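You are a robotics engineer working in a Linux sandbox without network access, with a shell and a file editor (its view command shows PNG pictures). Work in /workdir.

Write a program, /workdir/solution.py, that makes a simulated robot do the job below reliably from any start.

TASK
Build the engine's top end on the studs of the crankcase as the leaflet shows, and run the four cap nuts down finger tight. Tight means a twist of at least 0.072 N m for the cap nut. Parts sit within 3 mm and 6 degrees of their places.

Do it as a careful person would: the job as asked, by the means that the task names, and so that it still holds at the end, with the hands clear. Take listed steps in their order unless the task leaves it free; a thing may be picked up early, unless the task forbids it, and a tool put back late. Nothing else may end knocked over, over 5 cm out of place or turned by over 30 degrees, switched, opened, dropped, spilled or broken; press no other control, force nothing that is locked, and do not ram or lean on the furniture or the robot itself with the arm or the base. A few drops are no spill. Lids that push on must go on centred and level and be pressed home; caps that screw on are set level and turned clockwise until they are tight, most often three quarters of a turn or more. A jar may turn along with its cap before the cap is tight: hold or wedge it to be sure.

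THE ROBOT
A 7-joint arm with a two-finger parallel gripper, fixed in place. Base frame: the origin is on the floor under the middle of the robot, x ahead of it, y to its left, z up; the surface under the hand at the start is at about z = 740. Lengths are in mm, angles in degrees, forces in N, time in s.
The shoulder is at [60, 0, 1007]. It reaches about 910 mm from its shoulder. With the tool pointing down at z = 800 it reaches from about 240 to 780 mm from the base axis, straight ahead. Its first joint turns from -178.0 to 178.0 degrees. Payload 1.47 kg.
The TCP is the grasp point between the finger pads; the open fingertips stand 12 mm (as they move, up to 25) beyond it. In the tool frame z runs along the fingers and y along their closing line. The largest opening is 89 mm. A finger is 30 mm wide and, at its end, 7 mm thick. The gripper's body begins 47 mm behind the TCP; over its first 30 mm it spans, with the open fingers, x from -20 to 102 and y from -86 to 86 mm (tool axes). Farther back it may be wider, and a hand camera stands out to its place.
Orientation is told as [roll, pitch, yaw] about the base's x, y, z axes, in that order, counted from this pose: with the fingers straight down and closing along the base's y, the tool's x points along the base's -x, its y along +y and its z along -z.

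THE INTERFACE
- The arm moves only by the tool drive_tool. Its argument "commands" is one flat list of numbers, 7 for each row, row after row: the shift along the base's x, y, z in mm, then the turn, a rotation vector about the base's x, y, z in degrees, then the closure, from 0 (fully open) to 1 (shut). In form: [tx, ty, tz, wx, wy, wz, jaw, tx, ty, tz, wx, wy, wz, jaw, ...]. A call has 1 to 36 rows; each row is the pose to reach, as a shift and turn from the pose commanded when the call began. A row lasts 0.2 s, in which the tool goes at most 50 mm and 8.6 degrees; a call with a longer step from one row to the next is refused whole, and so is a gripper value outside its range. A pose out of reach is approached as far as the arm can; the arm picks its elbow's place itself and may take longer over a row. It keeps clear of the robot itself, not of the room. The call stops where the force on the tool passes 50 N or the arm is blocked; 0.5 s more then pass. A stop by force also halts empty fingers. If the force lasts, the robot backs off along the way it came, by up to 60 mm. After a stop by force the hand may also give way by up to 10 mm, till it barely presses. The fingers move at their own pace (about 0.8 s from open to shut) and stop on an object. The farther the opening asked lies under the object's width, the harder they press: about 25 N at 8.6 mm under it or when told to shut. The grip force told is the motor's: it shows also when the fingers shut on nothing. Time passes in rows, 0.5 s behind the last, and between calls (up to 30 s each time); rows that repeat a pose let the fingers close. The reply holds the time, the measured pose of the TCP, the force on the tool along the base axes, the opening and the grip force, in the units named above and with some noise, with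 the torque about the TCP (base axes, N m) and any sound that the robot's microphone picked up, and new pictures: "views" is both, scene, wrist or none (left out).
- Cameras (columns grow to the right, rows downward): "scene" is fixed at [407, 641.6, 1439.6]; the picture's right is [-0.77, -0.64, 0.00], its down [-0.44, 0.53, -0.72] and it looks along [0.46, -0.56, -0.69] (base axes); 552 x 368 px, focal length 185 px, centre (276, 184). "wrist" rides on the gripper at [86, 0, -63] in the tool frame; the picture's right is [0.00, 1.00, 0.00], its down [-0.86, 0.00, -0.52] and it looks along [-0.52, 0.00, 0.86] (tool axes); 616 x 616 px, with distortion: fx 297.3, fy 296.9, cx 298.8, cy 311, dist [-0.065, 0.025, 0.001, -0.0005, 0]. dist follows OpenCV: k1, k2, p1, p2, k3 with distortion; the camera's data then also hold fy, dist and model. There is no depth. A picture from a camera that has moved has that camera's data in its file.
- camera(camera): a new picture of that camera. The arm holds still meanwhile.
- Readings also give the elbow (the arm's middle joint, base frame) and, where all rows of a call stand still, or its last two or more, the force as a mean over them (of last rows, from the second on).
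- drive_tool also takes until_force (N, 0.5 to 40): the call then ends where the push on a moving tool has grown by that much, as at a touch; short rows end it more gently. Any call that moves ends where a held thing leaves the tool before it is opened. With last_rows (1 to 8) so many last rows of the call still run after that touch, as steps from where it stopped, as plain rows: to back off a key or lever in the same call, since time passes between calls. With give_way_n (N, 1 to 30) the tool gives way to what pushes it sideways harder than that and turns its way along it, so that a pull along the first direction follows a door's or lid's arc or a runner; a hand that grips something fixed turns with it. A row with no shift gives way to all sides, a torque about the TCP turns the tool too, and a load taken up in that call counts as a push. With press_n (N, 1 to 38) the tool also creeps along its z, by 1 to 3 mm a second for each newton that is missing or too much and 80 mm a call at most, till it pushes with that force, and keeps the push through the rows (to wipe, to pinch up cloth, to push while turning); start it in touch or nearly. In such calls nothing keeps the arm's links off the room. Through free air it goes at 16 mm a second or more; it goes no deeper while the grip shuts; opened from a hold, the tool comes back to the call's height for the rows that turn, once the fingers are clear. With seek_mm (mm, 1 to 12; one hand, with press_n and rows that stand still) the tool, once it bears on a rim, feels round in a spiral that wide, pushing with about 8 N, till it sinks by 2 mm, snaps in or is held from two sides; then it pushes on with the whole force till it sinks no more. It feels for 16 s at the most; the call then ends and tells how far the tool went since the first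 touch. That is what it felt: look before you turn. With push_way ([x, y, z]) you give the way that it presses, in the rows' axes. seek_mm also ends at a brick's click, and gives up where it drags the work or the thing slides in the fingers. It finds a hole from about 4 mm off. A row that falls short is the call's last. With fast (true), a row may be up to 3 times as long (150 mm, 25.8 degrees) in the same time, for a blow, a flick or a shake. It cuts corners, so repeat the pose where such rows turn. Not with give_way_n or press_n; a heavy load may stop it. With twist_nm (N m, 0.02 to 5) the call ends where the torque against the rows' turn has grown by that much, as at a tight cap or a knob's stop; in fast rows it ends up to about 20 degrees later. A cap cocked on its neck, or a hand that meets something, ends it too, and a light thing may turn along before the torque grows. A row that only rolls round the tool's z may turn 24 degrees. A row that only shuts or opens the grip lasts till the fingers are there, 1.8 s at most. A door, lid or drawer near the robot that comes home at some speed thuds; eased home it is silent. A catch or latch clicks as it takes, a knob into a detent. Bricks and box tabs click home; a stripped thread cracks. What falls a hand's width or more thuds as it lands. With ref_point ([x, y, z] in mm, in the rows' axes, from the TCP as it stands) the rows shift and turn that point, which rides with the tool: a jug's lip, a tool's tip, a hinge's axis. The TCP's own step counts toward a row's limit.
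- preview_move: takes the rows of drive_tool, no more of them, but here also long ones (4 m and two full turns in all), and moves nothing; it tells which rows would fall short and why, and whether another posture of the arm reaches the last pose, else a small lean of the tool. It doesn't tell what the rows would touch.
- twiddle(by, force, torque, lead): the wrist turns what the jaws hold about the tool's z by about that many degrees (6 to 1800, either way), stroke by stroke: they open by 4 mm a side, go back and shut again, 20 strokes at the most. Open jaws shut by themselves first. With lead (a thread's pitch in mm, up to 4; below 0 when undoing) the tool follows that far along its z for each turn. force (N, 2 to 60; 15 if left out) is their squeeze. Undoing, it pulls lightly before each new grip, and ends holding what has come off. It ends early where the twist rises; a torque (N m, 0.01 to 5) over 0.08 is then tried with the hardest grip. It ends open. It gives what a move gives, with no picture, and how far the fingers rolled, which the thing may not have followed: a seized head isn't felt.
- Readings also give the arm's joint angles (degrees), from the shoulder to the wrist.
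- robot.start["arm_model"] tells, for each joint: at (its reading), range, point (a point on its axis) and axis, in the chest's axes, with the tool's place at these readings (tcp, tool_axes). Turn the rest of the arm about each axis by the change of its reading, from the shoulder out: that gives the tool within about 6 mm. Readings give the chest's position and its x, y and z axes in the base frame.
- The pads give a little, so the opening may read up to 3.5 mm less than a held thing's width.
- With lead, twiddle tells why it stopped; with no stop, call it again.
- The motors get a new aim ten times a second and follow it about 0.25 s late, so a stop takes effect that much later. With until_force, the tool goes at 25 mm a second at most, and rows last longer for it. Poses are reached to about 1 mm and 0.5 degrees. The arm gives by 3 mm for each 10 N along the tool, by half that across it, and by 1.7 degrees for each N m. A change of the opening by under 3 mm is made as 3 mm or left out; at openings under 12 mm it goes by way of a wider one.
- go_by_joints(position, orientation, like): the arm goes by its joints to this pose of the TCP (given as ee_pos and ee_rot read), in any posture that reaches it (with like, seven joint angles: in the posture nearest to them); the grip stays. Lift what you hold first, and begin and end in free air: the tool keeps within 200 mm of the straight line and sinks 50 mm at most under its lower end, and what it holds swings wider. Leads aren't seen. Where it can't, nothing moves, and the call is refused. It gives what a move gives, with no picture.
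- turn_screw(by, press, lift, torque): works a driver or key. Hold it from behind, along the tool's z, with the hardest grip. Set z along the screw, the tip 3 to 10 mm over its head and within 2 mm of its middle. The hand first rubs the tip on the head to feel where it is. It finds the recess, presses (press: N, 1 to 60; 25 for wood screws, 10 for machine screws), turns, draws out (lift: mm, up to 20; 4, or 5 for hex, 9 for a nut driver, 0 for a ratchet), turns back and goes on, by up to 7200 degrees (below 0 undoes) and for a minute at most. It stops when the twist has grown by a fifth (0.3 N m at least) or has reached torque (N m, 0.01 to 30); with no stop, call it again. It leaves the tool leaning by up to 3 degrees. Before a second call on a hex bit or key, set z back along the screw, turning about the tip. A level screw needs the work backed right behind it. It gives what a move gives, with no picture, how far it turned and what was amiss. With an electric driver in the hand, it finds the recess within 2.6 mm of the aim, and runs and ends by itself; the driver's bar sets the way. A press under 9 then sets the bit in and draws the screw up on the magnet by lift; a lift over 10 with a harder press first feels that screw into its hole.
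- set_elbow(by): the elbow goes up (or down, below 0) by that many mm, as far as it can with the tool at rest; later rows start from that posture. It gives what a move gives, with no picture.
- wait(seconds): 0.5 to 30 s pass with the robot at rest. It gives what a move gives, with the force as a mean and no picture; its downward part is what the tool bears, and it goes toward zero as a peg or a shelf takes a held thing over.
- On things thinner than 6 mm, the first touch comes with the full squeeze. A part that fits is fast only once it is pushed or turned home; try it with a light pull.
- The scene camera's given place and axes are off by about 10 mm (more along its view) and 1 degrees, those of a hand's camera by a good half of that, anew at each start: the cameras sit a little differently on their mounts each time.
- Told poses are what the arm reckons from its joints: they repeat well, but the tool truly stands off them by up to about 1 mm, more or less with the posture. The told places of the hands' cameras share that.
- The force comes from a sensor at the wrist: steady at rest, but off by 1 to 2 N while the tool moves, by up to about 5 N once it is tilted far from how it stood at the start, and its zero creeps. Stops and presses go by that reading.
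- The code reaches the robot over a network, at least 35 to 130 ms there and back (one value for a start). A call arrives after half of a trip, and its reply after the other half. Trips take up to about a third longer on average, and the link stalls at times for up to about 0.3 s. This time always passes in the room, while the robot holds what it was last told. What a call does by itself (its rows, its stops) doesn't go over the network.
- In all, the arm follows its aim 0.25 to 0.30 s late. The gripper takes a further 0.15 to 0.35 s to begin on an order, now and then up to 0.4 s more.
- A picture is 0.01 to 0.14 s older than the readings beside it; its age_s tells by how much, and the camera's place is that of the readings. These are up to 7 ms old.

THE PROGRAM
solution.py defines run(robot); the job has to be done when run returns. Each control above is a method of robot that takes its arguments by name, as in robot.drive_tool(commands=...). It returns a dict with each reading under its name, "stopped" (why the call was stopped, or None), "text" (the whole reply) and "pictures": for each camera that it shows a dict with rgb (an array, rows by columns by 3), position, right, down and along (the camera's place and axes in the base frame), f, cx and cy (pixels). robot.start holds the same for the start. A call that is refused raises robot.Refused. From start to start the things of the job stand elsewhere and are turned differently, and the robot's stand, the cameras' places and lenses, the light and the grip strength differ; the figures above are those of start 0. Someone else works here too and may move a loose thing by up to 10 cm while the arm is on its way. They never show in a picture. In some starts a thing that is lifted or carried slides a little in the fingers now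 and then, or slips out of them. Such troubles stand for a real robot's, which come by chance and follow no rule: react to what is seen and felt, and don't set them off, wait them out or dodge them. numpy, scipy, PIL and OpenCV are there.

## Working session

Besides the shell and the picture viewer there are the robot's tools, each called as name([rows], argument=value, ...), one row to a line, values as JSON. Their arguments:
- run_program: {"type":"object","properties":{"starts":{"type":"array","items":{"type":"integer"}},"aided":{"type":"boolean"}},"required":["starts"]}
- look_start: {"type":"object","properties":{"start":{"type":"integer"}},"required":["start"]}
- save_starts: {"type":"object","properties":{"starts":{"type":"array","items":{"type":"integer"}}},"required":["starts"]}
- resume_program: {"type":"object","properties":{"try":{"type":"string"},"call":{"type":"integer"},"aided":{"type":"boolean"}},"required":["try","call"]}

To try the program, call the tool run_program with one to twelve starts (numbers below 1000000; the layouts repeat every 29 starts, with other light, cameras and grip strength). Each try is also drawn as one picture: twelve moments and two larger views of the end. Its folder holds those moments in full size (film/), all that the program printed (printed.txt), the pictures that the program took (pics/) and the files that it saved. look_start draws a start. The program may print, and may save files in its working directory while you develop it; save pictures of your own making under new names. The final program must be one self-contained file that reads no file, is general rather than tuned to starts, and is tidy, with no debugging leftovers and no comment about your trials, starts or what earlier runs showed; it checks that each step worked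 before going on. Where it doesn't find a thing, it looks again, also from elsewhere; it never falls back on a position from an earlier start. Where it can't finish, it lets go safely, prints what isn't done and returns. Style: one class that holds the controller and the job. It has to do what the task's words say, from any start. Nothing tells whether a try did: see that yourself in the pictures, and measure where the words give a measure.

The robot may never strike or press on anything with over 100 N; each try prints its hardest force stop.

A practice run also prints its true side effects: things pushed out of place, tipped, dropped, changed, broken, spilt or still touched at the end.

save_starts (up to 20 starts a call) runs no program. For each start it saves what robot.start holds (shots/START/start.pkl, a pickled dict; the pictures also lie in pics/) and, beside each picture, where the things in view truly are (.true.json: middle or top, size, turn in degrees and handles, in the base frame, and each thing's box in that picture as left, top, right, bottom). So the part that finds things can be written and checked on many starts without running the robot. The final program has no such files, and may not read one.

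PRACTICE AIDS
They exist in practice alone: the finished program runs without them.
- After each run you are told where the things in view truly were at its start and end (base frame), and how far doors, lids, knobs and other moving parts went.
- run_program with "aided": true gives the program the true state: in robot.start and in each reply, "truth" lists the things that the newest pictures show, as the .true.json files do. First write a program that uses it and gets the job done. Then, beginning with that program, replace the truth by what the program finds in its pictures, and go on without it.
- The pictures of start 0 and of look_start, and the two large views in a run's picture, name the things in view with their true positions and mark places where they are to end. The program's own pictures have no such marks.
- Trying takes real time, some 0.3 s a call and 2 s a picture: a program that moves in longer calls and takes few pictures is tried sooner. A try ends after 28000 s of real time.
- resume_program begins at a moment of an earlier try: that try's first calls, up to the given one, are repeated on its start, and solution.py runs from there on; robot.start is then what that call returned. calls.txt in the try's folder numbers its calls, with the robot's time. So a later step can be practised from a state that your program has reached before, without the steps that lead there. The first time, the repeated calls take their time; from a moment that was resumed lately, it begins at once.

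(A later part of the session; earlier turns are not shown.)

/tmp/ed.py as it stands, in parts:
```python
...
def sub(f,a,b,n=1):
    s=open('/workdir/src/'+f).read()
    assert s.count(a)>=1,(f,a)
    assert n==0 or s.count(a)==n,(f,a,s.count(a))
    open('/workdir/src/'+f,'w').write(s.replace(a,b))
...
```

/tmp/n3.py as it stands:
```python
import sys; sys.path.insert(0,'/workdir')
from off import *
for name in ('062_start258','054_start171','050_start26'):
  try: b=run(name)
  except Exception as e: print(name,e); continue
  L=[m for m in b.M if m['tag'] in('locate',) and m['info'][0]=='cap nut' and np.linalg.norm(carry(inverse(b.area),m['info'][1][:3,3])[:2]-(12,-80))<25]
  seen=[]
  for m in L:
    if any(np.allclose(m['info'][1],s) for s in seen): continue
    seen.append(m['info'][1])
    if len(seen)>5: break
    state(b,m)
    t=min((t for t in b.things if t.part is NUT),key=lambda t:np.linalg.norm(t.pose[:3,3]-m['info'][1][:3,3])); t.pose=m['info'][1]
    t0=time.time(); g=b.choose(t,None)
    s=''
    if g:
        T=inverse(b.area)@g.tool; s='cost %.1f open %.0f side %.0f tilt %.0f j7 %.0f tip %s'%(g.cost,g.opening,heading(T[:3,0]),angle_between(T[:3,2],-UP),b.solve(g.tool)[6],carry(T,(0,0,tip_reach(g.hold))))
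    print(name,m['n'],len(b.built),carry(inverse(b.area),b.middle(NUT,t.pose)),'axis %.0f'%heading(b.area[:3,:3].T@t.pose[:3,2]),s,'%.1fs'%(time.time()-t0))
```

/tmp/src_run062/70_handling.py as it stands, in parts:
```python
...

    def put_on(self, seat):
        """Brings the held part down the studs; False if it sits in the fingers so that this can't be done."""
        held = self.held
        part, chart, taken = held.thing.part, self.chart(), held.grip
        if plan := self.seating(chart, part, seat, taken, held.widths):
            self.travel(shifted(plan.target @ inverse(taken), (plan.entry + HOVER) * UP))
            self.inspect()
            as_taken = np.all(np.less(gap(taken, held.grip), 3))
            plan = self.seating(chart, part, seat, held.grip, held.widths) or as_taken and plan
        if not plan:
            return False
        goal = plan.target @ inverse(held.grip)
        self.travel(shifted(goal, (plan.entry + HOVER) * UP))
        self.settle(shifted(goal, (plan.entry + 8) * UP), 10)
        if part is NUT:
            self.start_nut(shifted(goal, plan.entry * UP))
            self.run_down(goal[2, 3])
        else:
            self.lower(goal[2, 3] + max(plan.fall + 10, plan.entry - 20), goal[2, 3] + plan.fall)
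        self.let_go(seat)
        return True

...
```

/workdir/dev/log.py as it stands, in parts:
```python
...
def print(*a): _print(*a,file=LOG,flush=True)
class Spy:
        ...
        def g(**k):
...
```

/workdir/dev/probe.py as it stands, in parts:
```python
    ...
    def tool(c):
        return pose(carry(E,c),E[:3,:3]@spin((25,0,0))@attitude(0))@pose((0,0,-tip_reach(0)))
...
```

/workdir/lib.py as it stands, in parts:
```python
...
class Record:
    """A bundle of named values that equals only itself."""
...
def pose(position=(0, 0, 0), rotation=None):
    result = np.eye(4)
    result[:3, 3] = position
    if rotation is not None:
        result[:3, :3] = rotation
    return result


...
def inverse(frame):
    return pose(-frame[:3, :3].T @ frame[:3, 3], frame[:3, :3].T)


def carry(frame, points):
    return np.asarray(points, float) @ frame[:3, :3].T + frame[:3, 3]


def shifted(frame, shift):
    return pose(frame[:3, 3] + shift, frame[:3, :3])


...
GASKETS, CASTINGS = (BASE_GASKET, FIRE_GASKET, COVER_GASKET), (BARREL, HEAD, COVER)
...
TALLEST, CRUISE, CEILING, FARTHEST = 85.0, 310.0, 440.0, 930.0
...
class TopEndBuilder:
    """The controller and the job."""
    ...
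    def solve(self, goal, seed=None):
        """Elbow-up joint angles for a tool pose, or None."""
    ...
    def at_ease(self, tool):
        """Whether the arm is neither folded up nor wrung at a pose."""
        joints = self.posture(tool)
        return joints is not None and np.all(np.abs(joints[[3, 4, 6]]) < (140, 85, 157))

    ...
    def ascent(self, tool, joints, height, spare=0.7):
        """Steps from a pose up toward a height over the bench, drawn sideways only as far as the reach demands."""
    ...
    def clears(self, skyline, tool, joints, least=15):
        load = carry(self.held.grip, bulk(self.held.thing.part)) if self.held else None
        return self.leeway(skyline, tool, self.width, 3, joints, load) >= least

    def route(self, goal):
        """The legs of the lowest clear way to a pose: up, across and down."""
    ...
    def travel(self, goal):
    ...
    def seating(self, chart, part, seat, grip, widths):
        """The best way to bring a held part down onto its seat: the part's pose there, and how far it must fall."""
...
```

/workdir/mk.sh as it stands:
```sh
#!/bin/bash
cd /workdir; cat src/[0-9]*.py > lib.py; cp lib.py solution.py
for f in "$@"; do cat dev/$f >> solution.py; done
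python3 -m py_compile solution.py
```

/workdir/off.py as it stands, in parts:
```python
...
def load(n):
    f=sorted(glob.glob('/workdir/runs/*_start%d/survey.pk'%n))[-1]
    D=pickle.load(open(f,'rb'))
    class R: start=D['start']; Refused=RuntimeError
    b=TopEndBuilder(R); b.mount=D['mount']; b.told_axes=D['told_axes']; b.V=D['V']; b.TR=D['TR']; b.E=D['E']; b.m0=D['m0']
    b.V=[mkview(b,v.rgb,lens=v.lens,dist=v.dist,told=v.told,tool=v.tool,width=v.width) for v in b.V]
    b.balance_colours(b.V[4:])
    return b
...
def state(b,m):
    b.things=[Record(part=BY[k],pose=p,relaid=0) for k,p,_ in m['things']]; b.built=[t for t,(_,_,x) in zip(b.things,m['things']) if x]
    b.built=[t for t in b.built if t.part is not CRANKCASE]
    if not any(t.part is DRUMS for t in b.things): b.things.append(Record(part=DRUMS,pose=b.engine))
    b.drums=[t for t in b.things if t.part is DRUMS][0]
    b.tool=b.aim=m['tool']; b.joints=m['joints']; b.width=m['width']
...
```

```bash
cd /workdir && python3 - <<'E'
import sys; sys.path.insert(0,'/tmp')
from ed import *
sub('70_handling.py','''    def put_on(self, seat):''','''    def draw_in(self):
        """Brings a heavy load in from the bench's front edge while it is still low."""
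        front, skyline = -carry(inverse(self.area), self.aim[:3, 3])[1], self.skyline()
        for share in (1, 0.6) if front > 60 else ():
            goal = shifted(self.aim, self.area[:3, :3] @ (0, share * front, 10))
            if self.at_ease(goal) and self.clears(skyline, goal, self.solve(goal)):
                self.travel(goal)
                return

    def put_on(self, seat):''')
sub('70_handling.py','''        if plan := self.seating(chart, part, seat, taken, held.widths):
''','''        if plan := self.seating(chart, part, seat, taken, held.widths):
            if part in CASTINGS:
                self.draw_in()
''')
E
./mk.sh log.py; cat > /tmp/n4.py <<'E'
import sys; sys.path.insert(0,'/workdir')
from off import *
for d in sorted(glob.glob('runs/06[02]_*'))+sorted(glob.glob('runs/05[04]_*')):
    M=pickle.load(open(d+'/meta.pk','rb'))
    class R: start=M['start']; Refused=RuntimeError
    b=TopEndBuilder(R); b.area,b.engine=M['area'],M['engine']; b.ground,b.bench_top=pickle.load(open(d+'/ground.pk','rb'))
    for m,m2 in zip(M['meta'],M['meta'][1:]):
        if m['tag']=='confirm' and m['info'][0] in('barrel','head','cover') and m2['held'] and carry(inverse(b.area),m['tool'][:3,3])[1]<-60:
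            state(b,m); t=[t for t in b.things if t.part.name==m['info'][0]][0]; b.things.remove(t)
            b.held=Record(thing=t,grip=m2['held'][1]); b.width=m2['width']
            b.aim=b.tool=t.pose@inverse(b.held.grip); b.joints=b.solve(b.aim,b.joints)
            sky=b.skyline()
            for step in b.ascent(b.aim,b.joints,CEILING,0):
                if b.clears(sky,step.tool,step.joints): break
            b.aim=b.tool=step.tool; b.joints=step.joints; out=[]
            def tr(g):
                up,ac,dn=b.route(g); out.append('-> %s top %.0f'%(np.int32(carry(inverse(b.area),g[:3,3])),max(s.tool[2,3] for s in ac)-740))
            b.travel=tr; b.draw_in()
            print(d[5:],t.part.name,np.int32(carry(inverse(b.area),b.aim[:3,3])),np.int32(b.joints),out)
E
python3 /tmp/n4.py
```

```text
060_start203 barrel [ 232 -115  183] [ -7 -30   1 152   0  58  70] ['-> [232   0 193] top 210']
060_start205 barrel [ 189 -189  209] [ 34 -31   8 148   5  62  12] ['-> [189   0 219] top 245']
060_start207 barrel [ 281 -126  184] [-48  -6  14 130   1  56  54] ['-> [281   0 194] top 210']
060_start208 barrel [ 269 -174  208] [ 19 -34   3 150   1  64   7] ['-> [269   0 218] top 241']
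060_start209 barrel [283 -97 208] [-54  58 -28  33  23  89 128] []
060_start210 barrel [ 278 -119  184] [-27 -16  -2 141  -1  55 -94] ['-> [278   0 194] top 209']
060_start211 barrel [ 254 -129  184] [-37  -9   6 134   1  54 -36] ['-> [254   0 194] top 210']
060_start213 barrel [240 -75 208] [   8    0    6  120    0   60 -147] ['-> [240   0 218] top 234']
060_start215 barrel [ 288 -134  184] [-18  55  -3  40   3  84 -74] []
060_start215 cover [ 232 -124  156] [-17  39   0  71   0  68 116] ['-> [232 -49 166] top 181']
060_start217 barrel [ 186 -150  184] [ 20 -20  14 143   5  55  20] ['-> [186   0 194] top 214']
060_start219 barrel [ 242 -100  184] [-50  -8  21 132   3  55  76] ['-> [242   0 194] top 211']
062_start233 barrel [ 303 -164  208] [-45  15 -11 100   3  63 -52] ['-> [303   0 218] top 234']
062_start235 barrel [ 325 -159  209] [ -19  -22   -8  141   -4   61 -126] ['-> [325   0 219] top 239']
062_start243 barrel [ 323 -128  208] [-79   0 -16 120   0  59  43] ['-> [323   0 218] top 234']
062_start247 barrel [ 235 -124  208] [ 15  -2  -3 123   0  59  59] ['-> [235   0 218] top 234']
062_start250 barrel [ 309 -187  210] [-22  57   8  36 -11  77  30] []
062_start251 barrel [ 235 -142  208] [ 39  -9   5 130   0  59  15] ['-> [235   0 218] top 236']
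062_start253 barrel [ 267 -108  208] [  16   10   -9  107    1   62 -155] ['-> [267   0 218] top 234']
062_start258 barrel [270 -88 184] [ -11   16   21  104   -6   60 -131] ['-> [270   0 194] top 209']
062_start259 barrel [ 265 -103  184] [  3 -24   1 147   1  56  92] ['-> [265   0 194] top 210']
050_start156 barrel [ 306 -160  186] [-77   1 -17 121   0  57  43] ['-> [306   0 196] top 213']
050_start20 barrel [ 285 -154  209] [-17 -38   0 153   0  66 -52] ['-> [285   0 219] top 240']
050_start22 barrel [230 -94 208] [ 44  -1 -11 121   0  59  80] ['-> [230   0 218] top 234']
050_start23 barrel [ 246 -206  208] [-34 -33  -1 150   0  63 -94] ['-> [246   0 218] top 246']
050_start24 barrel [ 295 -141  208] [-31 -19   7 139   2  60 119] ['-> [295   0 218] top 236']
050_start25 barrel [ 292 -126  184] [ -14  -16   -7  141   -2   55 -137] ['-> [292   0 194] top 211']
050_start26 barrel [ 267 -119  208] [  -2   14   12  101   -3   63 -133] ['-> [267   0 218] top 234']
050_start27 barrel [274 -70 208] [  3 -25   1 144   0  61  92] ['-> [274   0 218] top 233']
050_start28 barrel [ 274 -113  184] [  3 -33   2 154   1  59 104] ['-> [274   0 194] top 211']
054_start166 barrel [ 273 -106  208] [  12   10   -5  106    0   63 -154] ['-> [273   0 218] top 234']
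054_start167 barrel [ 235 -100  208] [ 40   0  -7 120   0  60  79] ['-> [235   0 218] top 234']
054_start171 barrel [ 261 -119  185] [   4   15    4  104   -1   59 -135] ['-> [261   0 195] top 210']
054_start172 barrel [278 -66 184] [ 13 -21  -8 145  -4  55  97] ['-> [278   0 194] top 209']
054_start175 barrel [ 304 -150  208] [-55  15   0 100   0  64 -50] ['-> [304   0 218] top 234']
054_start177 barrel [ 326 -145  185] [ -18  -21   -9  144   -4   56 -126] ['-> [326   0 195] top 213']
054_start183 barrel [ 356 -123  208] [ 17  -3   0 123  -1  59 152] ['-> [356 -49 218] top 234']
054_start185 barrel [ 312 -160  210] [-75   0 -19 119  -1  60  43] ['-> [312   0 220] top 237']
054_start189 barrel [ 234 -124  184] [ 33  -1 -21 125   0  55  59] ['-> [234   0 194] top 211']
054_start192 barrel [ 315 -203  186] [-22  59   7  35 -11  76  30] []
054_start193 barrel [ 236 -131  208] [ 42  -9   2 129   0  59  15] ['-> [236   0 218] top 236']
```

```bash
cd /workdir && python3 - <<'E'
import sys; sys.path.insert(0,'/tmp')
from ed import *
sub('70_handling.py','''        front, skyline = -carry(inverse(self.area), self.aim[:3, 3])[1], self.skyline()
        for share in (1, 0.6) if front > 60 else ():
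            goal = shifted(self.aim, self.area[:3, :3] @ (0, share * front, 10))
''','''        (x, y, _), skyline = carry(inverse(self.area), self.aim[:3, 3]), self.skyline()
        for inward, along in itertools.product((1, 0.6), (0, 0.25)) if y < -60 else ():
            goal = shifted(self.aim, self.area[:3, :3] @ (-along * x, -inward * y, 10))
''')
E
./mk.sh log.py; python3 /tmp/n4.py | awk '{print}' | grep -v "\[[0-9]* *0 " ; python3 /tmp/n3.py
```

```text
060_start215 barrel [ 288 -134  184] [-18  55  -3  40   3  84 -74] ['-> [216 -53 194] top 210']
062_start250 barrel [ 309 -187  210] [-22  57   8  36 -11  77  30] ['-> [231 -75 220] top 235']
054_start183 barrel [ 356 -123  208] [ 17  -3   0 123  -1  59 152] ['-> [356 -49 218] top 234']
054_start192 barrel [ 315 -203  186] [-22  59   7  35 -11  76  30] ['-> [236 -81 196] top 212']
062_start258 43 0 [  9.07 -82.53   6.75] axis -99 cost 30.6 open 28 side -84 tilt 0 j7 169 tip [ 11.06 -87.37   3.62] 0.7s
062_start258 63 0 [ 31.87 -96.06   6.75] axis -92 cost 22.6 open 22 side -77 tilt 35 j7 41 tip [ 29.42 -78.89  12.6 ] 0.8s
062_start258 79 0 [  8.96 -81.15   6.5 ] axis -92 cost 30.9 open 25 side -87 tilt 0 j7 172 tip [  9.92 -87.11   2.5 ] 5.9s
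062_start258 100 0 [ 34.16 -94.56   6.75] axis -94 cost 23.8 open 22 side -79 tilt 27 j7 89 tip [ 31.27 -76.67  10.15] 1.0s
062_start258 116 0 [  8.67 -81.03   6.75] axis -93 cost 30.9 open 25 side -87 tilt 0 j7 172 tip [  9.76 -86.98   2.75] 5.6s
054_start171 44 0 [  4.07 -85.09   6.75] axis -96  5.8s
054_start171 63 0 [  25.93 -101.6     6.75] axis -103 cost 22.8 open 21 side -103 tilt 18 j7 136 tip [ 29.12 -83.69   8.72] 1.1s
054_start171 77 0 [ 10.84 -85.58   6.75] axis -112 cost 20.0 open 21 side -88 tilt 12 j7 154 tip [ 12.58 -86.65   5.95] 6.3s
054_start171 98 0 [  29.44 -100.12    7.  ] axis -114 cost 22.0 open 30 side -84 tilt 35 j7 41 tip [ 29.53 -83.35  12.25] 1.2s
054_start171 112 0 [ 18.74 -84.86   6.75] axis -127 cost 35.3 open 22 side -93 tilt 12 j7 161 tip [ 20.59 -86.09   5.94] 6.4s
050_start26 41 0 [  8.55 -86.     6.75] axis -101 cost 16.6 open 26 side -88 tilt 12 j7 156 tip [  9.95 -87.07   5.41] 4.7s
050_start26 80 0 [  8.46 -86.4    6.75] axis -99 cost 16.5 open 26 side -88 tilt 12 j7 156 tip [  9.75 -87.48   5.41] 5.0s
050_start26 126 0 [  8.81 -86.42   6.75] axis -103 cost 16.7 open 26 side -88 tilt 12 j7 156 tip [ 10.33 -87.49   5.41] 4.8s
050_start26 168 0 [  8.58 -86.51   6.5 ] axis -101 cost 16.8 open 26 side -88 tilt 12 j7 156 tip [  9.98 -87.58   5.41] 5.0s
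050_start26 211 0 [  8.81 -86.42   6.5 ] axis -105 cost 30.6 open 28 side -90 tilt 0 j7 169 tip [ 10.29 -91.44   3.37] 0.7s
```

```bash
cd /workdir && ./mk.sh log.py && cp -r src /tmp/src_run064
```

```text
(no output)
```

run_program(starts=[270,273,277,278,279,281,283,284,285,286,287,289])

```text
start 270: the program ran to its end; ended at 1342 s after 590 calls; force stops 0; side effects: none; picture: runs/064_start270/film.png
truly, at the start (base frame, mm): new cylinder barrel middle [467.0, 164.0, 778.0], turned -134.0 degrees; new cylinder head middle [525.0, 410.0, 766.0], turned -41.0 degrees; finned cam cover middle [628.0, 323.0, 752.0], turned 24.0 degrees; base gasket middle [53.0, 549.0, 753.0], turned -45.0 degrees; fire ring gasket middle [132.0, 629.0, 753.0], turned -45.0 degrees; cover gasket middle [211.0, 709.0, 753.0], turned -45.0 degrees; hollow dowel middle [440.0, 359.0, 748.0], turned 71.0 degrees; hollow dowel middle [208.0, 538.0, 748.0], turned 47.0 degrees; hollow dowel middle [528.0, 279.0, 748.0], turned -167.0 degrees; new camshaft middle [339.0, 224.0, 755.0], turned -164.0 degrees; cap nut middle [208.0, 471.0, 748.0], turned -13.0 degrees
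truly, at the end (base frame, mm): new cylinder barrel middle [334.0, 486.0, 872.0], turned -45.0 degrees; new cylinder head middle [525.0, 410.0, 766.0], turned -41.0 degrees; finned cam cover middle [628.0, 323.0, 752.0], turned 24.0 degrees; fire ring gasket middle [132.0, 629.0, 753.0], turned -45.0 degrees; cover gasket middle [211.0, 709.0, 753.0], turned -45.0 degrees; hollow dowel middle [440.0, 359.0, 748.0], turned 71.0 degrees; new camshaft middle [339.0, 224.0, 755.0], turned -164.0 degrees; cap nut middle [325.0, 610.0, 748.0], turned -23.0 degrees; cap nut middle [143.0, 451.0, 760.0], turned 121.0 degrees; cap nut middle [208.0, 471.0, 748.0], turned -13.0 degrees; cap nut middle [90.0, 473.0, 748.0], turned 165.0 degrees; dowel block middle [228.0, 380.0, 749.0], turned -45.0 degrees; gasket rest middle [132.0, 629.0, 746.0], turned -45.0 degrees
truly, parts that move: brown mailer left inner wall turns from 90 (shut) to 0 (open) degrees: 0 at the start, 0 to 0 on the way, 0 at the end; brown mailer left wall top turns from 90 (shut) to 0 (open) degrees: 0 at the start, 0 to 0 on the way, 0 at the end; brown mailer left outer wall turns from 90 (shut) to 0 (open) degrees: -0 at the start, -0 to -0 on the way, -0 at the end; brown mailer left back ear turns from 90 (shut) to 0 (open) degrees: 0 at the start, 0 to 0 on the way, 0 at the end; brown mailer left front ear turns from 90 (shut) to 0 (open) degrees: -0 at the start, -0 to -0 on the way, -0 at the end

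start 273: the program ran to its end; ended at 2672 s after 1139 calls; force stops 0; side effects: none; picture: runs/064_start273/film.png
truly, at the start (base frame, mm): new cylinder barrel middle [734.0, -267.0, 778.0], turned 53.0 degrees; new cylinder head middle [796.0, -115.0, 766.0], turned 94.0 degrees; finned cam cover middle [855.0, 58.0, 752.0], turned 132.0 degrees; base gasket middle [362.0, 146.0, 753.0], turned -44.0 degrees; fire ring gasket middle [441.0, 226.0, 753.0], turned -44.0 degrees; cover gasket middle [519.0, 306.0, 753.0], turned -44.0 degrees; hollow dowel middle [617.0, -54.0, 748.0], turned -128.0 degrees; hollow dowel middle [294.0, 89.0, 748.0], turned 140.0 degrees; hollow dowel middle [492.0, 128.0, 748.0], turned 102.0 degrees; new camshaft middle [645.0, -177.0, 755.0], turned -47.0 degrees; cap nut middle [494.0, 318.0, 746.0], turned -163.0 degrees; cap nut middle [559.0, -179.0, 748.0], turned -27.0 degrees; cap nut middle [614.0, -112.0, 760.0], turned -107.0 degrees; dowel block middle [511.0, -45.0, 749.0], turned -45.0 degrees
truly, at the end (base frame, mm): new cylinder barrel middle [617.0, 62.0, 867.0], turned -45.0 degrees; new cylinder head middle [617.0, 62.0, 933.0], turned -45.0 degrees; finned cam cover middle [614.0, 65.0, 972.0], turned -45.0 degrees; cover gasket middle [615.0, 66.0, 959.0], turned -46.0 degrees; cap nut middle [622.0, 95.0, 993.0], turned -38.0 degrees; cap nut middle [583.0, 57.0, 993.0], turned -169.0 degrees; cap nut middle [661.0, 56.0, 993.0], turned -105.0 degrees; cap nut middle [623.0, 18.0, 993.0], turned 5.0 degrees; dowel block middle [511.0, -45.0, 749.0], turned -45.0 degrees; gasket rest middle [441.0, 225.0, 746.0], turned -44.0 degrees; top end leaflet middle [1003.0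, 155.0, 873.0], turned -45.0 degrees
truly, parts that move: brown mailer left inner wall turns from 90 (shut) to 0 (open) degrees: 0 at the start, 0 to 0 on the way, 0 at the end; brown mailer left wall top turns from 90 (shut) to 0 (open) degrees: 0 at the start, 0 to 0 on the way, 0 at the end; brown mailer left outer wall turns from 90 (shut) to 0 (open) degrees: -0 at the start, -0 to -0 on the way, -0 at the end; brown mailer left front ear turns from 90 (shut) to 0 (open) degrees: -0 at the start, -0 to -0 on the way, -0 at the end; brown mailer left back ear turns from 90 (shut) to 0 (open) degrees: 0 at the start, 0 to 0 on the way, 0 at the end

start 277: the program ran to its end; ended at 2304 s after 916 calls; force stops 0; side effects: none; picture: runs/064_start277/film.png
truly, at the start (base frame, mm): new cylinder barrel middle [394.0, -177.0, 778.0], turned -107.0 degrees; new cylinder head middle [527.0, -153.0, 766.0], turned -77.0 degrees; finned cam cover middle [647.0, -94.0, 752.0], turned 79.0 degrees; base gasket middle [351.0, 316.0, 753.0], turned -91.0 degrees; fire ring gasket middle [463.0, 313.0, 753.0], turned -91.0 degrees; cover gasket middle [577.0, 311.0, 753.0], turned -92.0 degrees; hollow dowel middle [652.0, 165.0, 748.0], turned -18.0 degrees; hollow dowel middle [312.0, 182.0, 748.0], turned -146.0 degrees; hollow dowel middle [640.0, 86.0, 748.0], turned -163.0 degrees; hollow dowel middle [652.0, 53.0, 748.0], turned 88.0 degrees; new camshaft middle [497.0, 207.0, 755.0], turned -137.0 degrees; cap nut middle [582.0, 313.0, 746.0], turned 41.0 degrees; cap nut middle [373.0, 60.0, 760.0], turned 151.0 degrees; cap nut middle [329.0, 255.0, 760.0], turned 140.0 degrees; gasket rest middle [463.0, 313.0, 746.0],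 turned -91.0 degrees; dowel block middle [380.0, 57.0, 749.0], turned -90.0 degrees
truly, at the end (base frame, mm): new cylinder barrel middle [530.0, 58.0, 867.0], turned -91.0 degrees; new cylinder head middle [530.0, 58.0, 933.0], turned -90.0 degrees; finned cam cover middle [531.0, 63.0, 972.0], turned -90.0 degrees; cover gasket middle [531.0, 62.0, 959.0], turned -91.0 degrees; cap nut middle [557.0, 78.0, 993.0], turned 50.0 degrees; cap nut middle [503.0, 78.0, 993.0], turned 93.0 degrees; cap nut middle [557.0, 22.0, 993.0], turned -61.0 degrees; cap nut middle [503.0, 22.0, 993.0], turned 24.0 degrees; dowel block middle [380.0, 57.0, 749.0], turned -90.0 degrees; top end leaflet middle [846.0, -54.0, 873.0], turned -100.0 degrees; gasket rest middle [463.0, 313.0, 746.0], turned -91.0 degrees
truly, parts that move: brown mailer left inner wall turns from 90 (shut) to 0 (open) degrees: 0 at the start, 0 to 0 on the way, 0 at the end; brown mailer left wall top turns from 90 (shut) to 0 (open) degrees: 0 at the start, 0 to 0 on the way, 0 at the end; brown mailer left outer wall turns from 90 (shut) to 0 (open) degrees: -0 at the start, -0 to -0 on the way, -0 at the end; brown mailer left back ear turns from 90 (shut) to 0 (open) degrees: 0 at the start, 0 to 0 on the way, 0 at the end; brown mailer left front ear turns from 90 (shut) to 0 (open) degrees: -0 at the start, -0 to -0 on the way, -0 at the end

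start 278: the program ran to its end; ended at 3109 s after 1238 calls; force stops 0; side effects: none; picture: runs/064_start278/film.png
truly, at the start (base frame, mm): new cylinder barrel middle [709.0, -127.0, 778.0], turned -38.0 degrees; new cylinder head middle [815.0, -43.0, 766.0], turned 118.0 degrees; finned cam cover middle [878.0, 125.0, 752.0], turned 148.0 degrees; base gasket middle [343.0, 291.0, 753.0], turned -46.0 degrees; fire ring gasket middle [424.0, 368.0, 753.0], turned -46.0 degrees; cover gasket middle [505.0, 445.0, 753.0], turned -46.0 degrees; hollow dowel middle [632.0, -43.0, 748.0], turned 34.0 degrees; hollow dowel middle [473.0, 282.0, 748.0], turned -125.0 degrees; hollow dowel middle [690.0, 100.0, 748.0], turned -126.0 degrees; new camshaft middle [484.0, 30.0, 755.0], turned 135.0 degrees; cap nut middle [601.0, -41.0, 747.0], turned -126.0 degrees; cap nut middle [347.0, 247.0, 762.0], turned -166.0 degrees; cap nut middle [621.0, 376.0, 748.0], turned -179.0 degrees; cap nut middle [481.0, 419.0, 762.0], turned -170.0 degrees
truly, at the end (base frame, mm): new cylinder barrel middle [617.0, 203.0, 867.0], turned -45.0 degrees; new cylinder head middle [616.0, 203.0, 933.0], turned -45.0 degrees; finned cam cover middle [614.0, 207.0, 972.0], turned -45.0 degrees; cap nut middle [622.0, 237.0, 993.0], turned -142.0 degrees; cap nut middle [583.0, 199.0, 993.0], turned -7.0 degrees; cap nut middle [623.0, 159.0, 993.0], turned -102.0 degrees; cap nut middle [661.0, 197.0, 993.0], turned -35.0 degrees; dowel block middle [511.0, 97.0, 749.0], turned -45.0 degrees; gasket rest middle [424.0, 367.0, 746.0], turned -46.0 degrees
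truly, parts that move: brown mailer left inner wall turns from 90 (shut) to 0 (open) degrees: 0 at the start, 0 to 0 on the way, 0 at the end; brown mailer left wall top turns from 90 (shut) to 0 (open) degrees: 0 at the start, 0 to 0 on the way, 0 at the end; brown mailer left front ear turns from 90 (shut) to 0 (open) degrees: -0 at the start, -0 to -0 on the way, -0 at the end; brown mailer left outer wall turns from 90 (shut) to 0 (open) degrees: -0 at the start, -0 to -0 on the way, -0 at the end; brown mailer left back ear turns from 90 (shut) to 0 (open) degrees: 0 at the start, 0 to 0 on the way, 0 at the end

start 279: the program ran to its end; ended at 2267 s after 914 calls; force stops 0; side effects: none; picture: runs/064_start279/film.png
truly, at the start (base frame, mm): new cylinder barrel middle [771.0, -242.0, 778.0], turned -47.0 degrees; new cylinder head middle [840.0, -68.0, 766.0], turned -2.0 degrees; finned cam cover middle [767.0, 188.0, 752.0], turned -27.0 degrees; base gasket middle [360.0, 151.0, 753.0], turned -46.0 degrees; fire ring gasket middle [440.0, 229.0, 753.0], turned -46.0 degrees; cover gasket middle [521.0, 307.0, 753.0], turned -46.0 degrees; hollow dowel middle [555.0, -103.0, 748.0], turned -179.0 degrees; hollow dowel middle [506.0, -43.0, 748.0], turned -100.0 degrees; hollow dowel middle [639.0, 177.0, 756.0], turned -122.0 degrees; hollow dowel middle [720.0, -172.0, 748.0], turned -128.0 degrees; new camshaft middle [654.0, -37.0, 755.0], turned -48.0 degrees; cap nut middle [545.0, 197.0, 748.0], turned 130.0 degrees; cap nut middle [437.0, 162.0, 748.0], turned -77.0 degrees; cap nut middle [418.0, 274.0, 762.0], turned 168.0 degrees; cap nut middle [665.0, -155.0, 748.0], turned -118.0 degrees; gasket rest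 middle [441.0, 229.0, 746.0], turned -46.0 degrees
truly, at the end (base frame, mm): new cylinder barrel middle [652.0, 98.0, 867.0], turned -46.0 degrees; new cylinder head middle [652.0, 97.0, 933.0], turned -45.0 degrees; finned cam cover middle [649.0, 101.0, 972.0], turned -45.0 degrees; cover gasket middle [649.0, 101.0, 959.0], turned -45.0 degrees; cap nut middle [658.0, 53.0, 993.0], turned 1.0 degrees; cap nut middle [657.0, 131.0, 993.0], turned -156.0 degrees; cap nut middle [697.0, 91.0, 993.0], turned -38.0 degrees; cap nut middle [619.0, 93.0, 993.0], turned -128.0 degrees; dowel block middle [546.0, -9.0, 749.0], turned -45.0 degrees; gasket rest middle [441.0, 229.0, 746.0], turned -46.0 degrees
truly, parts that move: brown mailer left inner wall turns from 90 (shut) to 0 (open) degrees: 0 at the start, 0 to 0 on the way, 0 at the end; brown mailer left outer wall turns from 90 (shut) to 0 (open) degrees: -0 at the start, -0 to -0 on the way, -0 at the end; brown mailer left wall top turns from 90 (shut) to 0 (open) degrees: 0 at the start, 0 to 0 on the way, 0 at the end; brown mailer left front ear turns from 90 (shut) to 0 (open) degrees: -0 at the start, -0 to -0 on the way, -0 at the end; brown mailer left back ear turns from 90 (shut) to 0 (open) degrees: 0 at the start, 0 to 0 on the way, 0 at the end

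start 281: the program ran to its end; ended at 2141 s after 867 calls; force stops 0; side effects: none; picture: runs/064_start281/film.png
truly, at the start (base frame, mm): new cylinder barrel middle [334.0, -115.0, 778.0], turned 35.0 degrees; new cylinder head middle [467.0, -22.0, 766.0], turned -90.0 degrees; finned cam cover middle [596.0, -127.0, 752.0], turned 167.0 degrees; base gasket middle [323.0, 451.0, 753.0], turned -90.0 degrees; fire ring gasket middle [435.0, 451.0, 753.0], turned -90.0 degrees; cover gasket middle [547.0, 451.0, 753.0], turned -90.0 degrees; hollow dowel middle [325.0, 359.0, 748.0], turned -62.0 degrees; hollow dowel middle [720.0, 327.0, 748.0], turned -23.0 degrees; hollow dowel middle [580.0, 333.0, 748.0], turned 47.0 degrees; hollow dowel middle [566.0, 76.0, 748.0], turned 0.0 degrees; new camshaft middle [299.0, 64.0, 767.0], turned -121.0 degrees; cap nut middle [494.0, 457.0, 746.0], turned 75.0 degrees; cap nut middle [596.0, 256.0, 748.0], turned -135.0 degrees; cap nut middle [486.0, 75.0, 748.0], turned 30.0 degrees; cap nut middle [598.0, 374.0, 748.0], turned 14.0 degrees
truly, at the end (base frame, mm): new cylinder barrel middle [480.0, 208.0, 867.0], turned -90.0 degrees; new cylinder head middle [479.0, 209.0, 933.0], turned -90.0 degrees; finned cam cover middle [480.0, 212.0, 972.0], turned -90.0 degrees; cover gasket middle [480.0, 214.0, 959.0], turned -90.0 degrees; cap nut middle [507.0, 228.0, 993.0], turned -155.0 degrees; cap nut middle [453.0, 172.0, 993.0], turned 129.0 degrees; cap nut middle [453.0, 228.0, 993.0], turned 118.0 degrees; cap nut middle [507.0, 172.0, 993.0], turned -141.0 degrees; dowel block middle [319.0, 170.0, 749.0], turned -88.0 degrees; gasket rest middle [435.0, 450.0, 746.0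], turned -90.0 degrees; top end leaflet middle [774.0, -32.0, 873.0], turned -88.0 degrees
truly, parts that move: brown mailer left inner wall turns from 90 (shut) to 0 (open) degrees: 0 at the start, 0 to 0 on the way, 0 at the end; brown mailer left wall top turns from 90 (shut) to 0 (open) degrees: 0 at the start, 0 to 0 on the way, 0 at the end; brown mailer left outer wall turns from 90 (shut) to 0 (open) degrees: -0 at the start, -0 to -0 on the way, -0 at the end; brown mailer left front ear turns from 90 (shut) to 0 (open) degrees: -0 at the start, -0 to -0 on the way, -0 at the end; brown mailer left back ear turns from 90 (shut) to 0 (open) degrees: 0 at the start, 0 to 0 on the way, 0 at the end; brown mailer left lid wing turns from 90 (shut) to 0 (open) degrees: 0 at the start, 0 to 0 on the way, 0 at the end

start 283: the program ran to its end; ended at 3852 s after 1716 calls; force stops 0; side effects: none; picture: runs/064_start283/film.png
truly, at the start (base frame, mm): new cylinder barrel middle [414.0, 235.0, 778.0], turned -47.0 degrees; new cylinder head middle [556.0, 255.0, 766.0], turned -49.0 degrees; finned cam cover middle [664.0, 358.0, 752.0], turned -161.0 degrees; base gasket middle [45.0, 552.0, 753.0], turned -44.0 degrees; fire ring gasket middle [123.0, 633.0, 753.0], turned -44.0 degrees; cover gasket middle [200.0, 714.0, 753.0], turned -44.0 degrees; hollow dowel middle [374.0, 610.0, 748.0], turned -103.0 degrees; hollow dowel middle [466.0, 587.0, 748.0], turned 165.0 degrees; hollow dowel middle [344.0, 201.0, 748.0], turned 43.0 degrees; new camshaft middle [272.0, 317.0, 764.0], turned -123.0 degrees; cap nut middle [412.0, 468.0, 754.0], turned 108.0 degrees; cap nut middle [476.0, 445.0, 748.0], turned -98.0 degrees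; cap nut middle [397.0, 560.0, 748.0], turned -118.0 degrees; spark plug box middle [559.0, 99.0, 750.0], turned 39.0 degrees; piston ring box middle [640.0, 180.0, 748.0], turned -41.0 degrees
truly, at the end (base frame, mm): new cylinder barrel middle [333.0, 487.0, 867.0], turned -45.0 degrees; new cylinder head middle [334.0, 487.0, 933.0], turned -45.0 degrees; finned cam cover middle [331.0, 490.0, 972.0], turned -45.0 degrees; cover gasket middle [332.0, 489.0, 959.0], turned -45.0 degrees; cap nut middle [301.0, 482.0, 993.0], turned -110.0 degrees; cap nut middle [378.0, 480.0, 993.0], turned 12.0 degrees; cap nut middle [339.0, 520.0, 993.0], turned -173.0 degrees; cap nut middle [340.0, 442.0, 993.0], turned -113.0 degrees; dowel block middle [222.0, 392.0, 749.0], turned -43.0 degrees; gasket rest middle [123.0, 633.0, 746.0], turned -44.0 degrees; top end leaflet middle [715.0, 578.0, 873.0], turned -44.0 degrees
truly, parts that move: brown mailer left front ear turns from 90 (shut) to 0 (open) degrees: -0 at the start, -0 to -0 on the way, -0 at the end; brown mailer left inner wall turns from 90 (shut) to 0 (open) degrees: 0 at the start, 0 to 0 on the way, 0 at the end; brown mailer left wall top turns from 90 (shut) to 0 (open) degrees: 0 at the start, 0 to 0 on the way, 0 at the end; brown mailer left outer wall turns from 90 (shut) to 0 (open) degrees: -0 at the start, -0 to -0 on the way, -0 at the end; brown mailer left back ear turns from 90 (shut) to 0 (open) degrees: 0 at the start, 0 to 0 on the way, 0 at the end; brown mailer left lid wing turns from 90 (shut) to 0 (open) degrees: 0 at the start, 0 to 0 on the way, 0 at the end

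start 284: the program ran to its end; ended at 2522 s after 1052 calls; force stops 0; side effects: none; picture: runs/064_start284/film.png
truly, at the start (base frame, mm): new cylinder barrel middle [327.0, -196.0, 778.0], turned 60.0 degrees; new cylinder head middle [455.0, -269.0, 766.0], turned -34.0 degrees; finned cam cover middle [602.0, -326.0, 752.0], turned 179.0 degrees; base gasket middle [707.0, 140.0, 753.0], turned -131.0 degrees; fire ring gasket middle [791.0, 66.0, 753.0], turned -131.0 degrees; cover gasket middle [875.0, -8.0, 753.0], turned -131.0 degrees; hollow dowel middle [690.0, -264.0, 748.0], turned 112.0 degrees; hollow dowel middle [672.0, 14.0, 748.0], turned 163.0 degrees; hollow dowel middle [404.0, -137.0, 748.0], turned 177.0 degrees; hollow dowel middle [629.0, 153.0, 748.0], turned -28.0 degrees; new camshaft middle [744.0, -71.0, 759.0], turned -169.0 degrees; cap nut middle [871.0, -15.0, 748.0], turned -53.0 degrees; cap nut middle [756.0, 117.0, 748.0], turned 162.0 degrees; cap nut middle [771.0, 207.0, 746.0], turned 104.0 degrees; cap nut middle [507.0, -104.0, 748.0], turned 89.0 degrees
truly, at the end (base frame, mm): new cylinder barrel middle [628.0, -122.0, 867.0], turned -136.0 degrees; new cylinder head middle [628.0, -122.0, 933.0], turned -135.0 degrees; finned cam cover middle [632.0, -119.0, 972.0], turned -135.0 degrees; cap nut middle [623.0, -88.0, 993.0], turned 136.0 degrees; cap nut middle [622.0, -166.0, 993.0], turned 3.0 degrees; cap nut middle [661.0, -127.0, 993.0], turned -55.0 degrees; cap nut middle [583.0, -128.0, 993.0], turned 110.0 degrees; dowel block middle [520.0, -15.0, 749.0], turned -135.0 degrees; gasket rest middle [791.0, 66.0, 746.0], turned -131.0 degrees; top end leaflet middle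 [760.0, -438.0, 873.0], turned -131.0 degrees
truly, parts that move: brown mailer left inner wall turns from 90 (shut) to 0 (open) degrees: 0 at the start, 0 to 0 on the way, 0 at the end; brown mailer left wall top turns from 90 (shut) to 0 (open) degrees: 0 at the start, 0 to 0 on the way, 0 at the end; brown mailer left outer wall turns from 90 (shut) to 0 (open) degrees: -0 at the start, -0 to -0 on the way, -0 at the end; brown mailer left front ear turns from 90 (shut) to 0 (open) degrees: -0 at the start, -0 to -0 on the way, -0 at the end; brown mailer left back ear turns from 90 (shut) to 0 (open) degrees: 0 at the start, 0 to 0 on the way, 0 at the end; brown mailer left lid wing turns from 90 (shut) to 0 (open) degrees: 0 at the start, 0 to 0 on the way, 0 at the end

start 285: the program ran to its end; ended at 2321 s after 953 calls; force stops 0; side effects: none; picture: runs/064_start285/film.png
truly, at the start (base frame, mm): new cylinder barrel middle [378.0, -113.0, 778.0], turned -145.0 degrees; new cylinder head middle [517.0, -72.0, 766.0], turned -90.0 degrees; finned cam cover middle [662.0, -11.0, 752.0], turned -31.0 degrees; base gasket middle [396.0, 413.0, 753.0], turned -90.0 degrees; fire ring gasket middle [508.0, 413.0, 753.0], turned -90.0 degrees; cover gasket middle [620.0, 413.0, 753.0], turned -90.0 degrees; hollow dowel middle [691.0, 116.0, 748.0], turned -163.0 degrees; hollow dowel middle [317.0, 247.0, 748.0], turned -38.0 degrees; hollow dowel middle [317.0, 35.0, 748.0], turned -10.0 degrees; new camshaft middle [342.0, 110.0, 761.0], turned 179.0 degrees; cap nut middle [504.0, 441.0, 762.0], turned 9.0 degrees; cap nut middle [649.0, 421.0, 762.0], turned 90.0 degrees; cap nut middle [578.0, 313.0, 748.0], turned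 -158.0 degrees; cap nut middle [339.0, 492.0, 748.0], turned 127.0 degrees; spark plug box middle [415.0, -275.0, 750.0], turned -6.0 degrees; piston ring box middle [530.0, -275.0, 748.0], turned -86.0 degrees
truly, at the end (base frame, mm): new cylinder barrel middle [530.0, 159.0, 867.0], turned -90.0 degrees; new cylinder head middle [530.0, 159.0, 933.0], turned -89.0 degrees; finned cam cover middle [531.0, 163.0, 972.0], turned -90.0 degrees; cap nut middle [503.0, 122.0, 993.0], turned 158.0 degrees; cap nut middle [557.0, 122.0, 993.0], turned -75.0 degrees; cap nut middle [557.0, 178.0, 993.0], turned 79.0 degrees; cap nut middle [503.0, 178.0, 993.0], turned 140.0 degrees; dowel block middle [392.0, 153.0, 749.0], turned -92.0 degrees; gasket rest middle [508.0, 413.0, 746.0], turned -90.0 degrees; top end leaflet middle [859.0, -51.0, 873.0], turned -85.0 degrees
truly, parts that move: brown mailer left front ear turns from 90 (shut) to 0 (open) degrees: -0 at the start, -0 to -0 on the way, -0 at the end; brown mailer left inner wall turns from 90 (shut) to 0 (open) degrees: 0 at the start, 0 to 0 on the way, 0 at the end; brown mailer left wall top turns from 90 (shut) to 0 (open) degrees: 0 at the start, 0 to 0 on the way, 0 at the end; brown mailer left outer wall turns from 90 (shut) to 0 (open) degrees: -0 at the start, -0 to -0 on the way, -0 at the end; brown mailer left back ear turns from 90 (shut) to 0 (open) degrees: 0 at the start, 0 to 0 on the way, 0 at the end

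start 286: the program ran to its end; ended at 2931 s after 1272 calls; force stops 0; side effects: none; picture: runs/064_start286/film.png
truly, at the start (base frame, mm): new cylinder barrel middle [435.0, -129.0, 778.0], turned 117.0 degrees; new cylinder head middle [602.0, -134.0, 766.0], turned 4.0 degrees; finned cam cover middle [646.0, 6.0, 752.0], turned 162.0 degrees; base gasket middle [373.0, 401.0, 753.0], turned -90.0 degrees; fire ring gasket middle [485.0, 401.0, 753.0], turned -90.0 degrees; cover gasket middle [597.0, 401.0, 753.0], turned -90.0 degrees; hollow dowel middle [476.0, 303.0, 748.0], turned 128.0 degrees; hollow dowel middle [614.0, 279.0, 748.0], turned -114.0 degrees; hollow dowel middle [316.0, 149.0, 748.0], turned -13.0 degrees; new camshaft middle [451.0, -14.0, 761.0], turned -150.0 degrees; cap nut middle [512.0, 40.0, 748.0], turned 89.0 degrees; cap nut middle [367.0, 321.0, 746.0], turned 180.0 degrees; cap nut middle [403.0, 358.0, 762.0], turned 91.0 degrees; dowel block middle [398.0, 104.0, 749.0], turned -87.0 degrees; spark plug box middle [415.0, -275.0, 750.0], turned -6.0 degrees
truly, at the end (base frame, mm): new cylinder barrel middle [530.0, 158.0, 867.0], turned -90.0 degrees; new cylinder head middle [531.0, 158.0, 933.0], turned -90.0 degrees; finned cam cover middle [530.0, 163.0, 972.0], turned -90.0 degrees; cover gasket middle [530.0, 164.0, 959.0], turned -90.0 degrees; cap nut middle [503.0, 178.0, 993.0], turned -105.0 degrees; cap nut middle [503.0, 122.0, 993.0], turned 173.0 degrees; cap nut middle [718.0, -617.0, 751.0], turned 175.0 degrees; dowel block middle [398.0, 104.0, 749.0], turned -87.0 degrees; gasket rest middle [485.0, 400.0, 746.0], turned -90.0 degrees; top end leaflet middle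 [858.0, 0.0, 873.0], turned -84.0 degrees
truly, parts that move: brown mailer left inner wall turns from 90 (shut) to 0 (open) degrees: 0 at the start, 0 to 0 on the way, 0 at the end; brown mailer left wall top turns from 90 (shut) to 0 (open) degrees: 0 at the start, 0 to 0 on the way, -0 at the end; brown mailer left front ear turns from 90 (shut) to 0 (open) degrees: -0 at the start, -0 to -0 on the way, -0 at the end; brown mailer left outer wall turns from 90 (shut) to 0 (open) degrees: -0 at the start, -0 to -0 on the way, -0 at the end; brown mailer left back ear turns from 90 (shut) to 0 (open) degrees: 0 at the start, 0 to 0 on the way, -0 at the end; brown mailer left lid wing turns from 90 (shut) to 0 (open) degrees: 0 at the start, 0 to 0 on the way, 0 at the end; brown mailer front wall turns from 90 (shut) to 0 (open) degrees: 0 at the start, 0 to 0 on the way, 0 at the end

start 287: the program ran to its end; ended at 2526 s after 1122 calls; force stops 0; side effects: none; picture: runs/064_start287/film.png
truly, at the start (base frame, mm): new cylinder barrel middle [582.0, 46.0, 778.0], turned 144.0 degrees; new cylinder head middle [608.0, 200.0, 766.0], turned 133.0 degrees; finned cam cover middle [784.0, 229.0, 752.0], turned 14.0 degrees; base gasket middle [239.0, 478.0, 753.0], turned -46.0 degrees; fire ring gasket middle [319.0, 556.0, 753.0], turned -46.0 degrees; cover gasket middle [399.0, 634.0, 753.0], turned -46.0 degrees; hollow dowel middle [201.0, 377.0, 748.0], turned -30.0 degrees; hollow dowel middle [530.0, 497.0, 748.0], turned 23.0 degrees; new camshaft middle [414.0, 446.0, 755.0], turned 34.0 degrees; cap nut middle [549.0, 142.0, 748.0], turned -164.0 degrees; cap nut middle [303.0, 555.0, 762.0], turned 45.0 degrees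; cap nut middle [425.0, 275.0, 746.0], turned -48.0 degrees; cap nut middle [466.0, 226.0, 746.0], turned -122.0 degrees
truly, at the end (base frame, mm): new cylinder barrel middle [475.0, 345.0, 867.0], turned -44.0 degrees; new cylinder head middle [475.0, 345.0, 933.0], turned -45.0 degrees; finned cam cover middle [473.0, 349.0, 972.0], turned -45.0 degrees; cap nut middle [442.0, 340.0, 993.0], turned -140.0 degrees; cap nut middle [520.0, 339.0, 993.0], turned -156.0 degrees; cap nut middle [482.0, 301.0, 993.0], turned 95.0 degrees; cap nut middle [480.0, 378.0, 993.0], turned 39.0 degrees; dowel block middle [370.0, 238.0, 749.0], turned -45.0 degrees; gasket rest middle [320.0, 556.0, 746.0], turned -46.0 degrees
truly, parts that move: brown mailer left inner wall turns from 90 (shut) to 0 (open) degrees: 0 at the start, 0 to 0 on the way, 0 at the end; brown mailer left wall top turns from 90 (shut) to 0 (open) degrees: 0 at the start, 0 to 0 on the way, 0 at the end; brown mailer left lid wing turns from 90 (shut) to 0 (open) degrees: 0 at the start, 0 to 0 on the way, 0 at the end; brown mailer left back ear turns from 90 (shut) to 0 (open) degrees: 0 at the start, 0 to 0 on the way, 0 at the end; brown mailer left outer wall turns from 90 (shut) to 0 (open) degrees: -0 at the start, -0 to -0 on the way, -0 at the end; brown mailer left front ear turns from 90 (shut) to 0 (open) degrees: -0 at the start, -0 to -0 on the way, -0 at the end

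start 289: the program ran to its end; ended at 2237 s after 909 calls; force stops 0; side effects: none; picture: runs/064_start289/film.png
truly, at the start (base frame, mm): new cylinder barrel middle [319.0, 42.0, 778.0], turned -100.0 degrees; new cylinder head middle [452.0, -11.0, 766.0], turned 177.0 degrees; finned cam cover middle [597.0, 121.0, 752.0], turned 155.0 degrees; base gasket middle [343.0, 558.0, 753.0], turned -92.0 degrees; fire ring gasket middle [455.0, 555.0, 753.0], turned -92.0 degrees; cover gasket middle [567.0, 553.0, 753.0], turned -92.0 degrees; hollow dowel middle [263.0, 267.0, 748.0], turned 29.0 degrees; hollow dowel middle [635.0, 298.0, 748.0], turned -48.0 degrees; hollow dowel middle [479.0, 456.0, 748.0], turned -84.0 degrees; hollow dowel middle [400.0, 459.0, 748.0], turned 104.0 degrees; new camshaft middle [424.0, 188.0, 759.0], turned -118.0 degrees; cap nut middle [571.0, 460.0, 746.0], turned -171.0 degrees; cap nut middle [528.0, 214.0, 756.0], turned 172.0 degrees; cap nut middle [512.0, 588.0, 748.0], turned -32.0 degrees; spark plug box middle [365.0, -125.0, 750.0], turned -6.0 degrees; piston ring box middle [480.0, -125.0, 748.0], turned -86.0 degrees
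truly, at the end (base frame, mm): new cylinder barrel middle [480.0, 308.0, 867.0], turned -90.0 degrees; new cylinder head middle [480.0, 308.0, 933.0], turned -90.0 degrees; finned cam cover middle [480.0, 313.0, 972.0], turned -90.0 degrees; cover gasket middle [480.0, 312.0, 959.0], turned -90.0 degrees; cap nut middle [507.0, 328.0, 993.0], turned -155.0 degrees; cap nut middle [507.0, 272.0, 993.0], turned 87.0 degrees; cap nut middle [453.0, 328.0, 993.0], turned 51.0 degrees; cap nut middle [453.0, 272.0, 993.0], turned 83.0 degrees; dowel block middle [330.0, 307.0, 749.0], turned -90.0 degrees; gasket rest middle [455.0, 555.0, 746.0], turned -92.0 degrees; top end leaflet middle [795.0, 111.0, 873.0], turned -93.0 degrees
truly, parts that move: brown mailer left wall top turns from 90 (shut) to 0 (open) degrees: 0 at the start, 0 to 0 on the way, 0 at the end; brown mailer left inner wall turns from 90 (shut) to 0 (open) degrees: 0 at the start, 0 to 0 on the way, 0 at the end; brown mailer left outer wall turns from 90 (shut) to 0 (open) degrees: -0 at the start, -0 to -0 on the way, -0 at the end; brown mailer left front ear turns from 90 (shut) to 0 (open) degrees: -0 at the start, -0 to -0 on the way, -0 at the end; brown mailer left back ear turns from 90 (shut) to 0 (open) degrees: 0 at the start, 0 to 0 on the way, 0 at the end; brown mailer left lid wing turns from 90 (shut) to 0 (open) degrees: 0 at the start, 0 to 0 on the way, 0 at the end
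```

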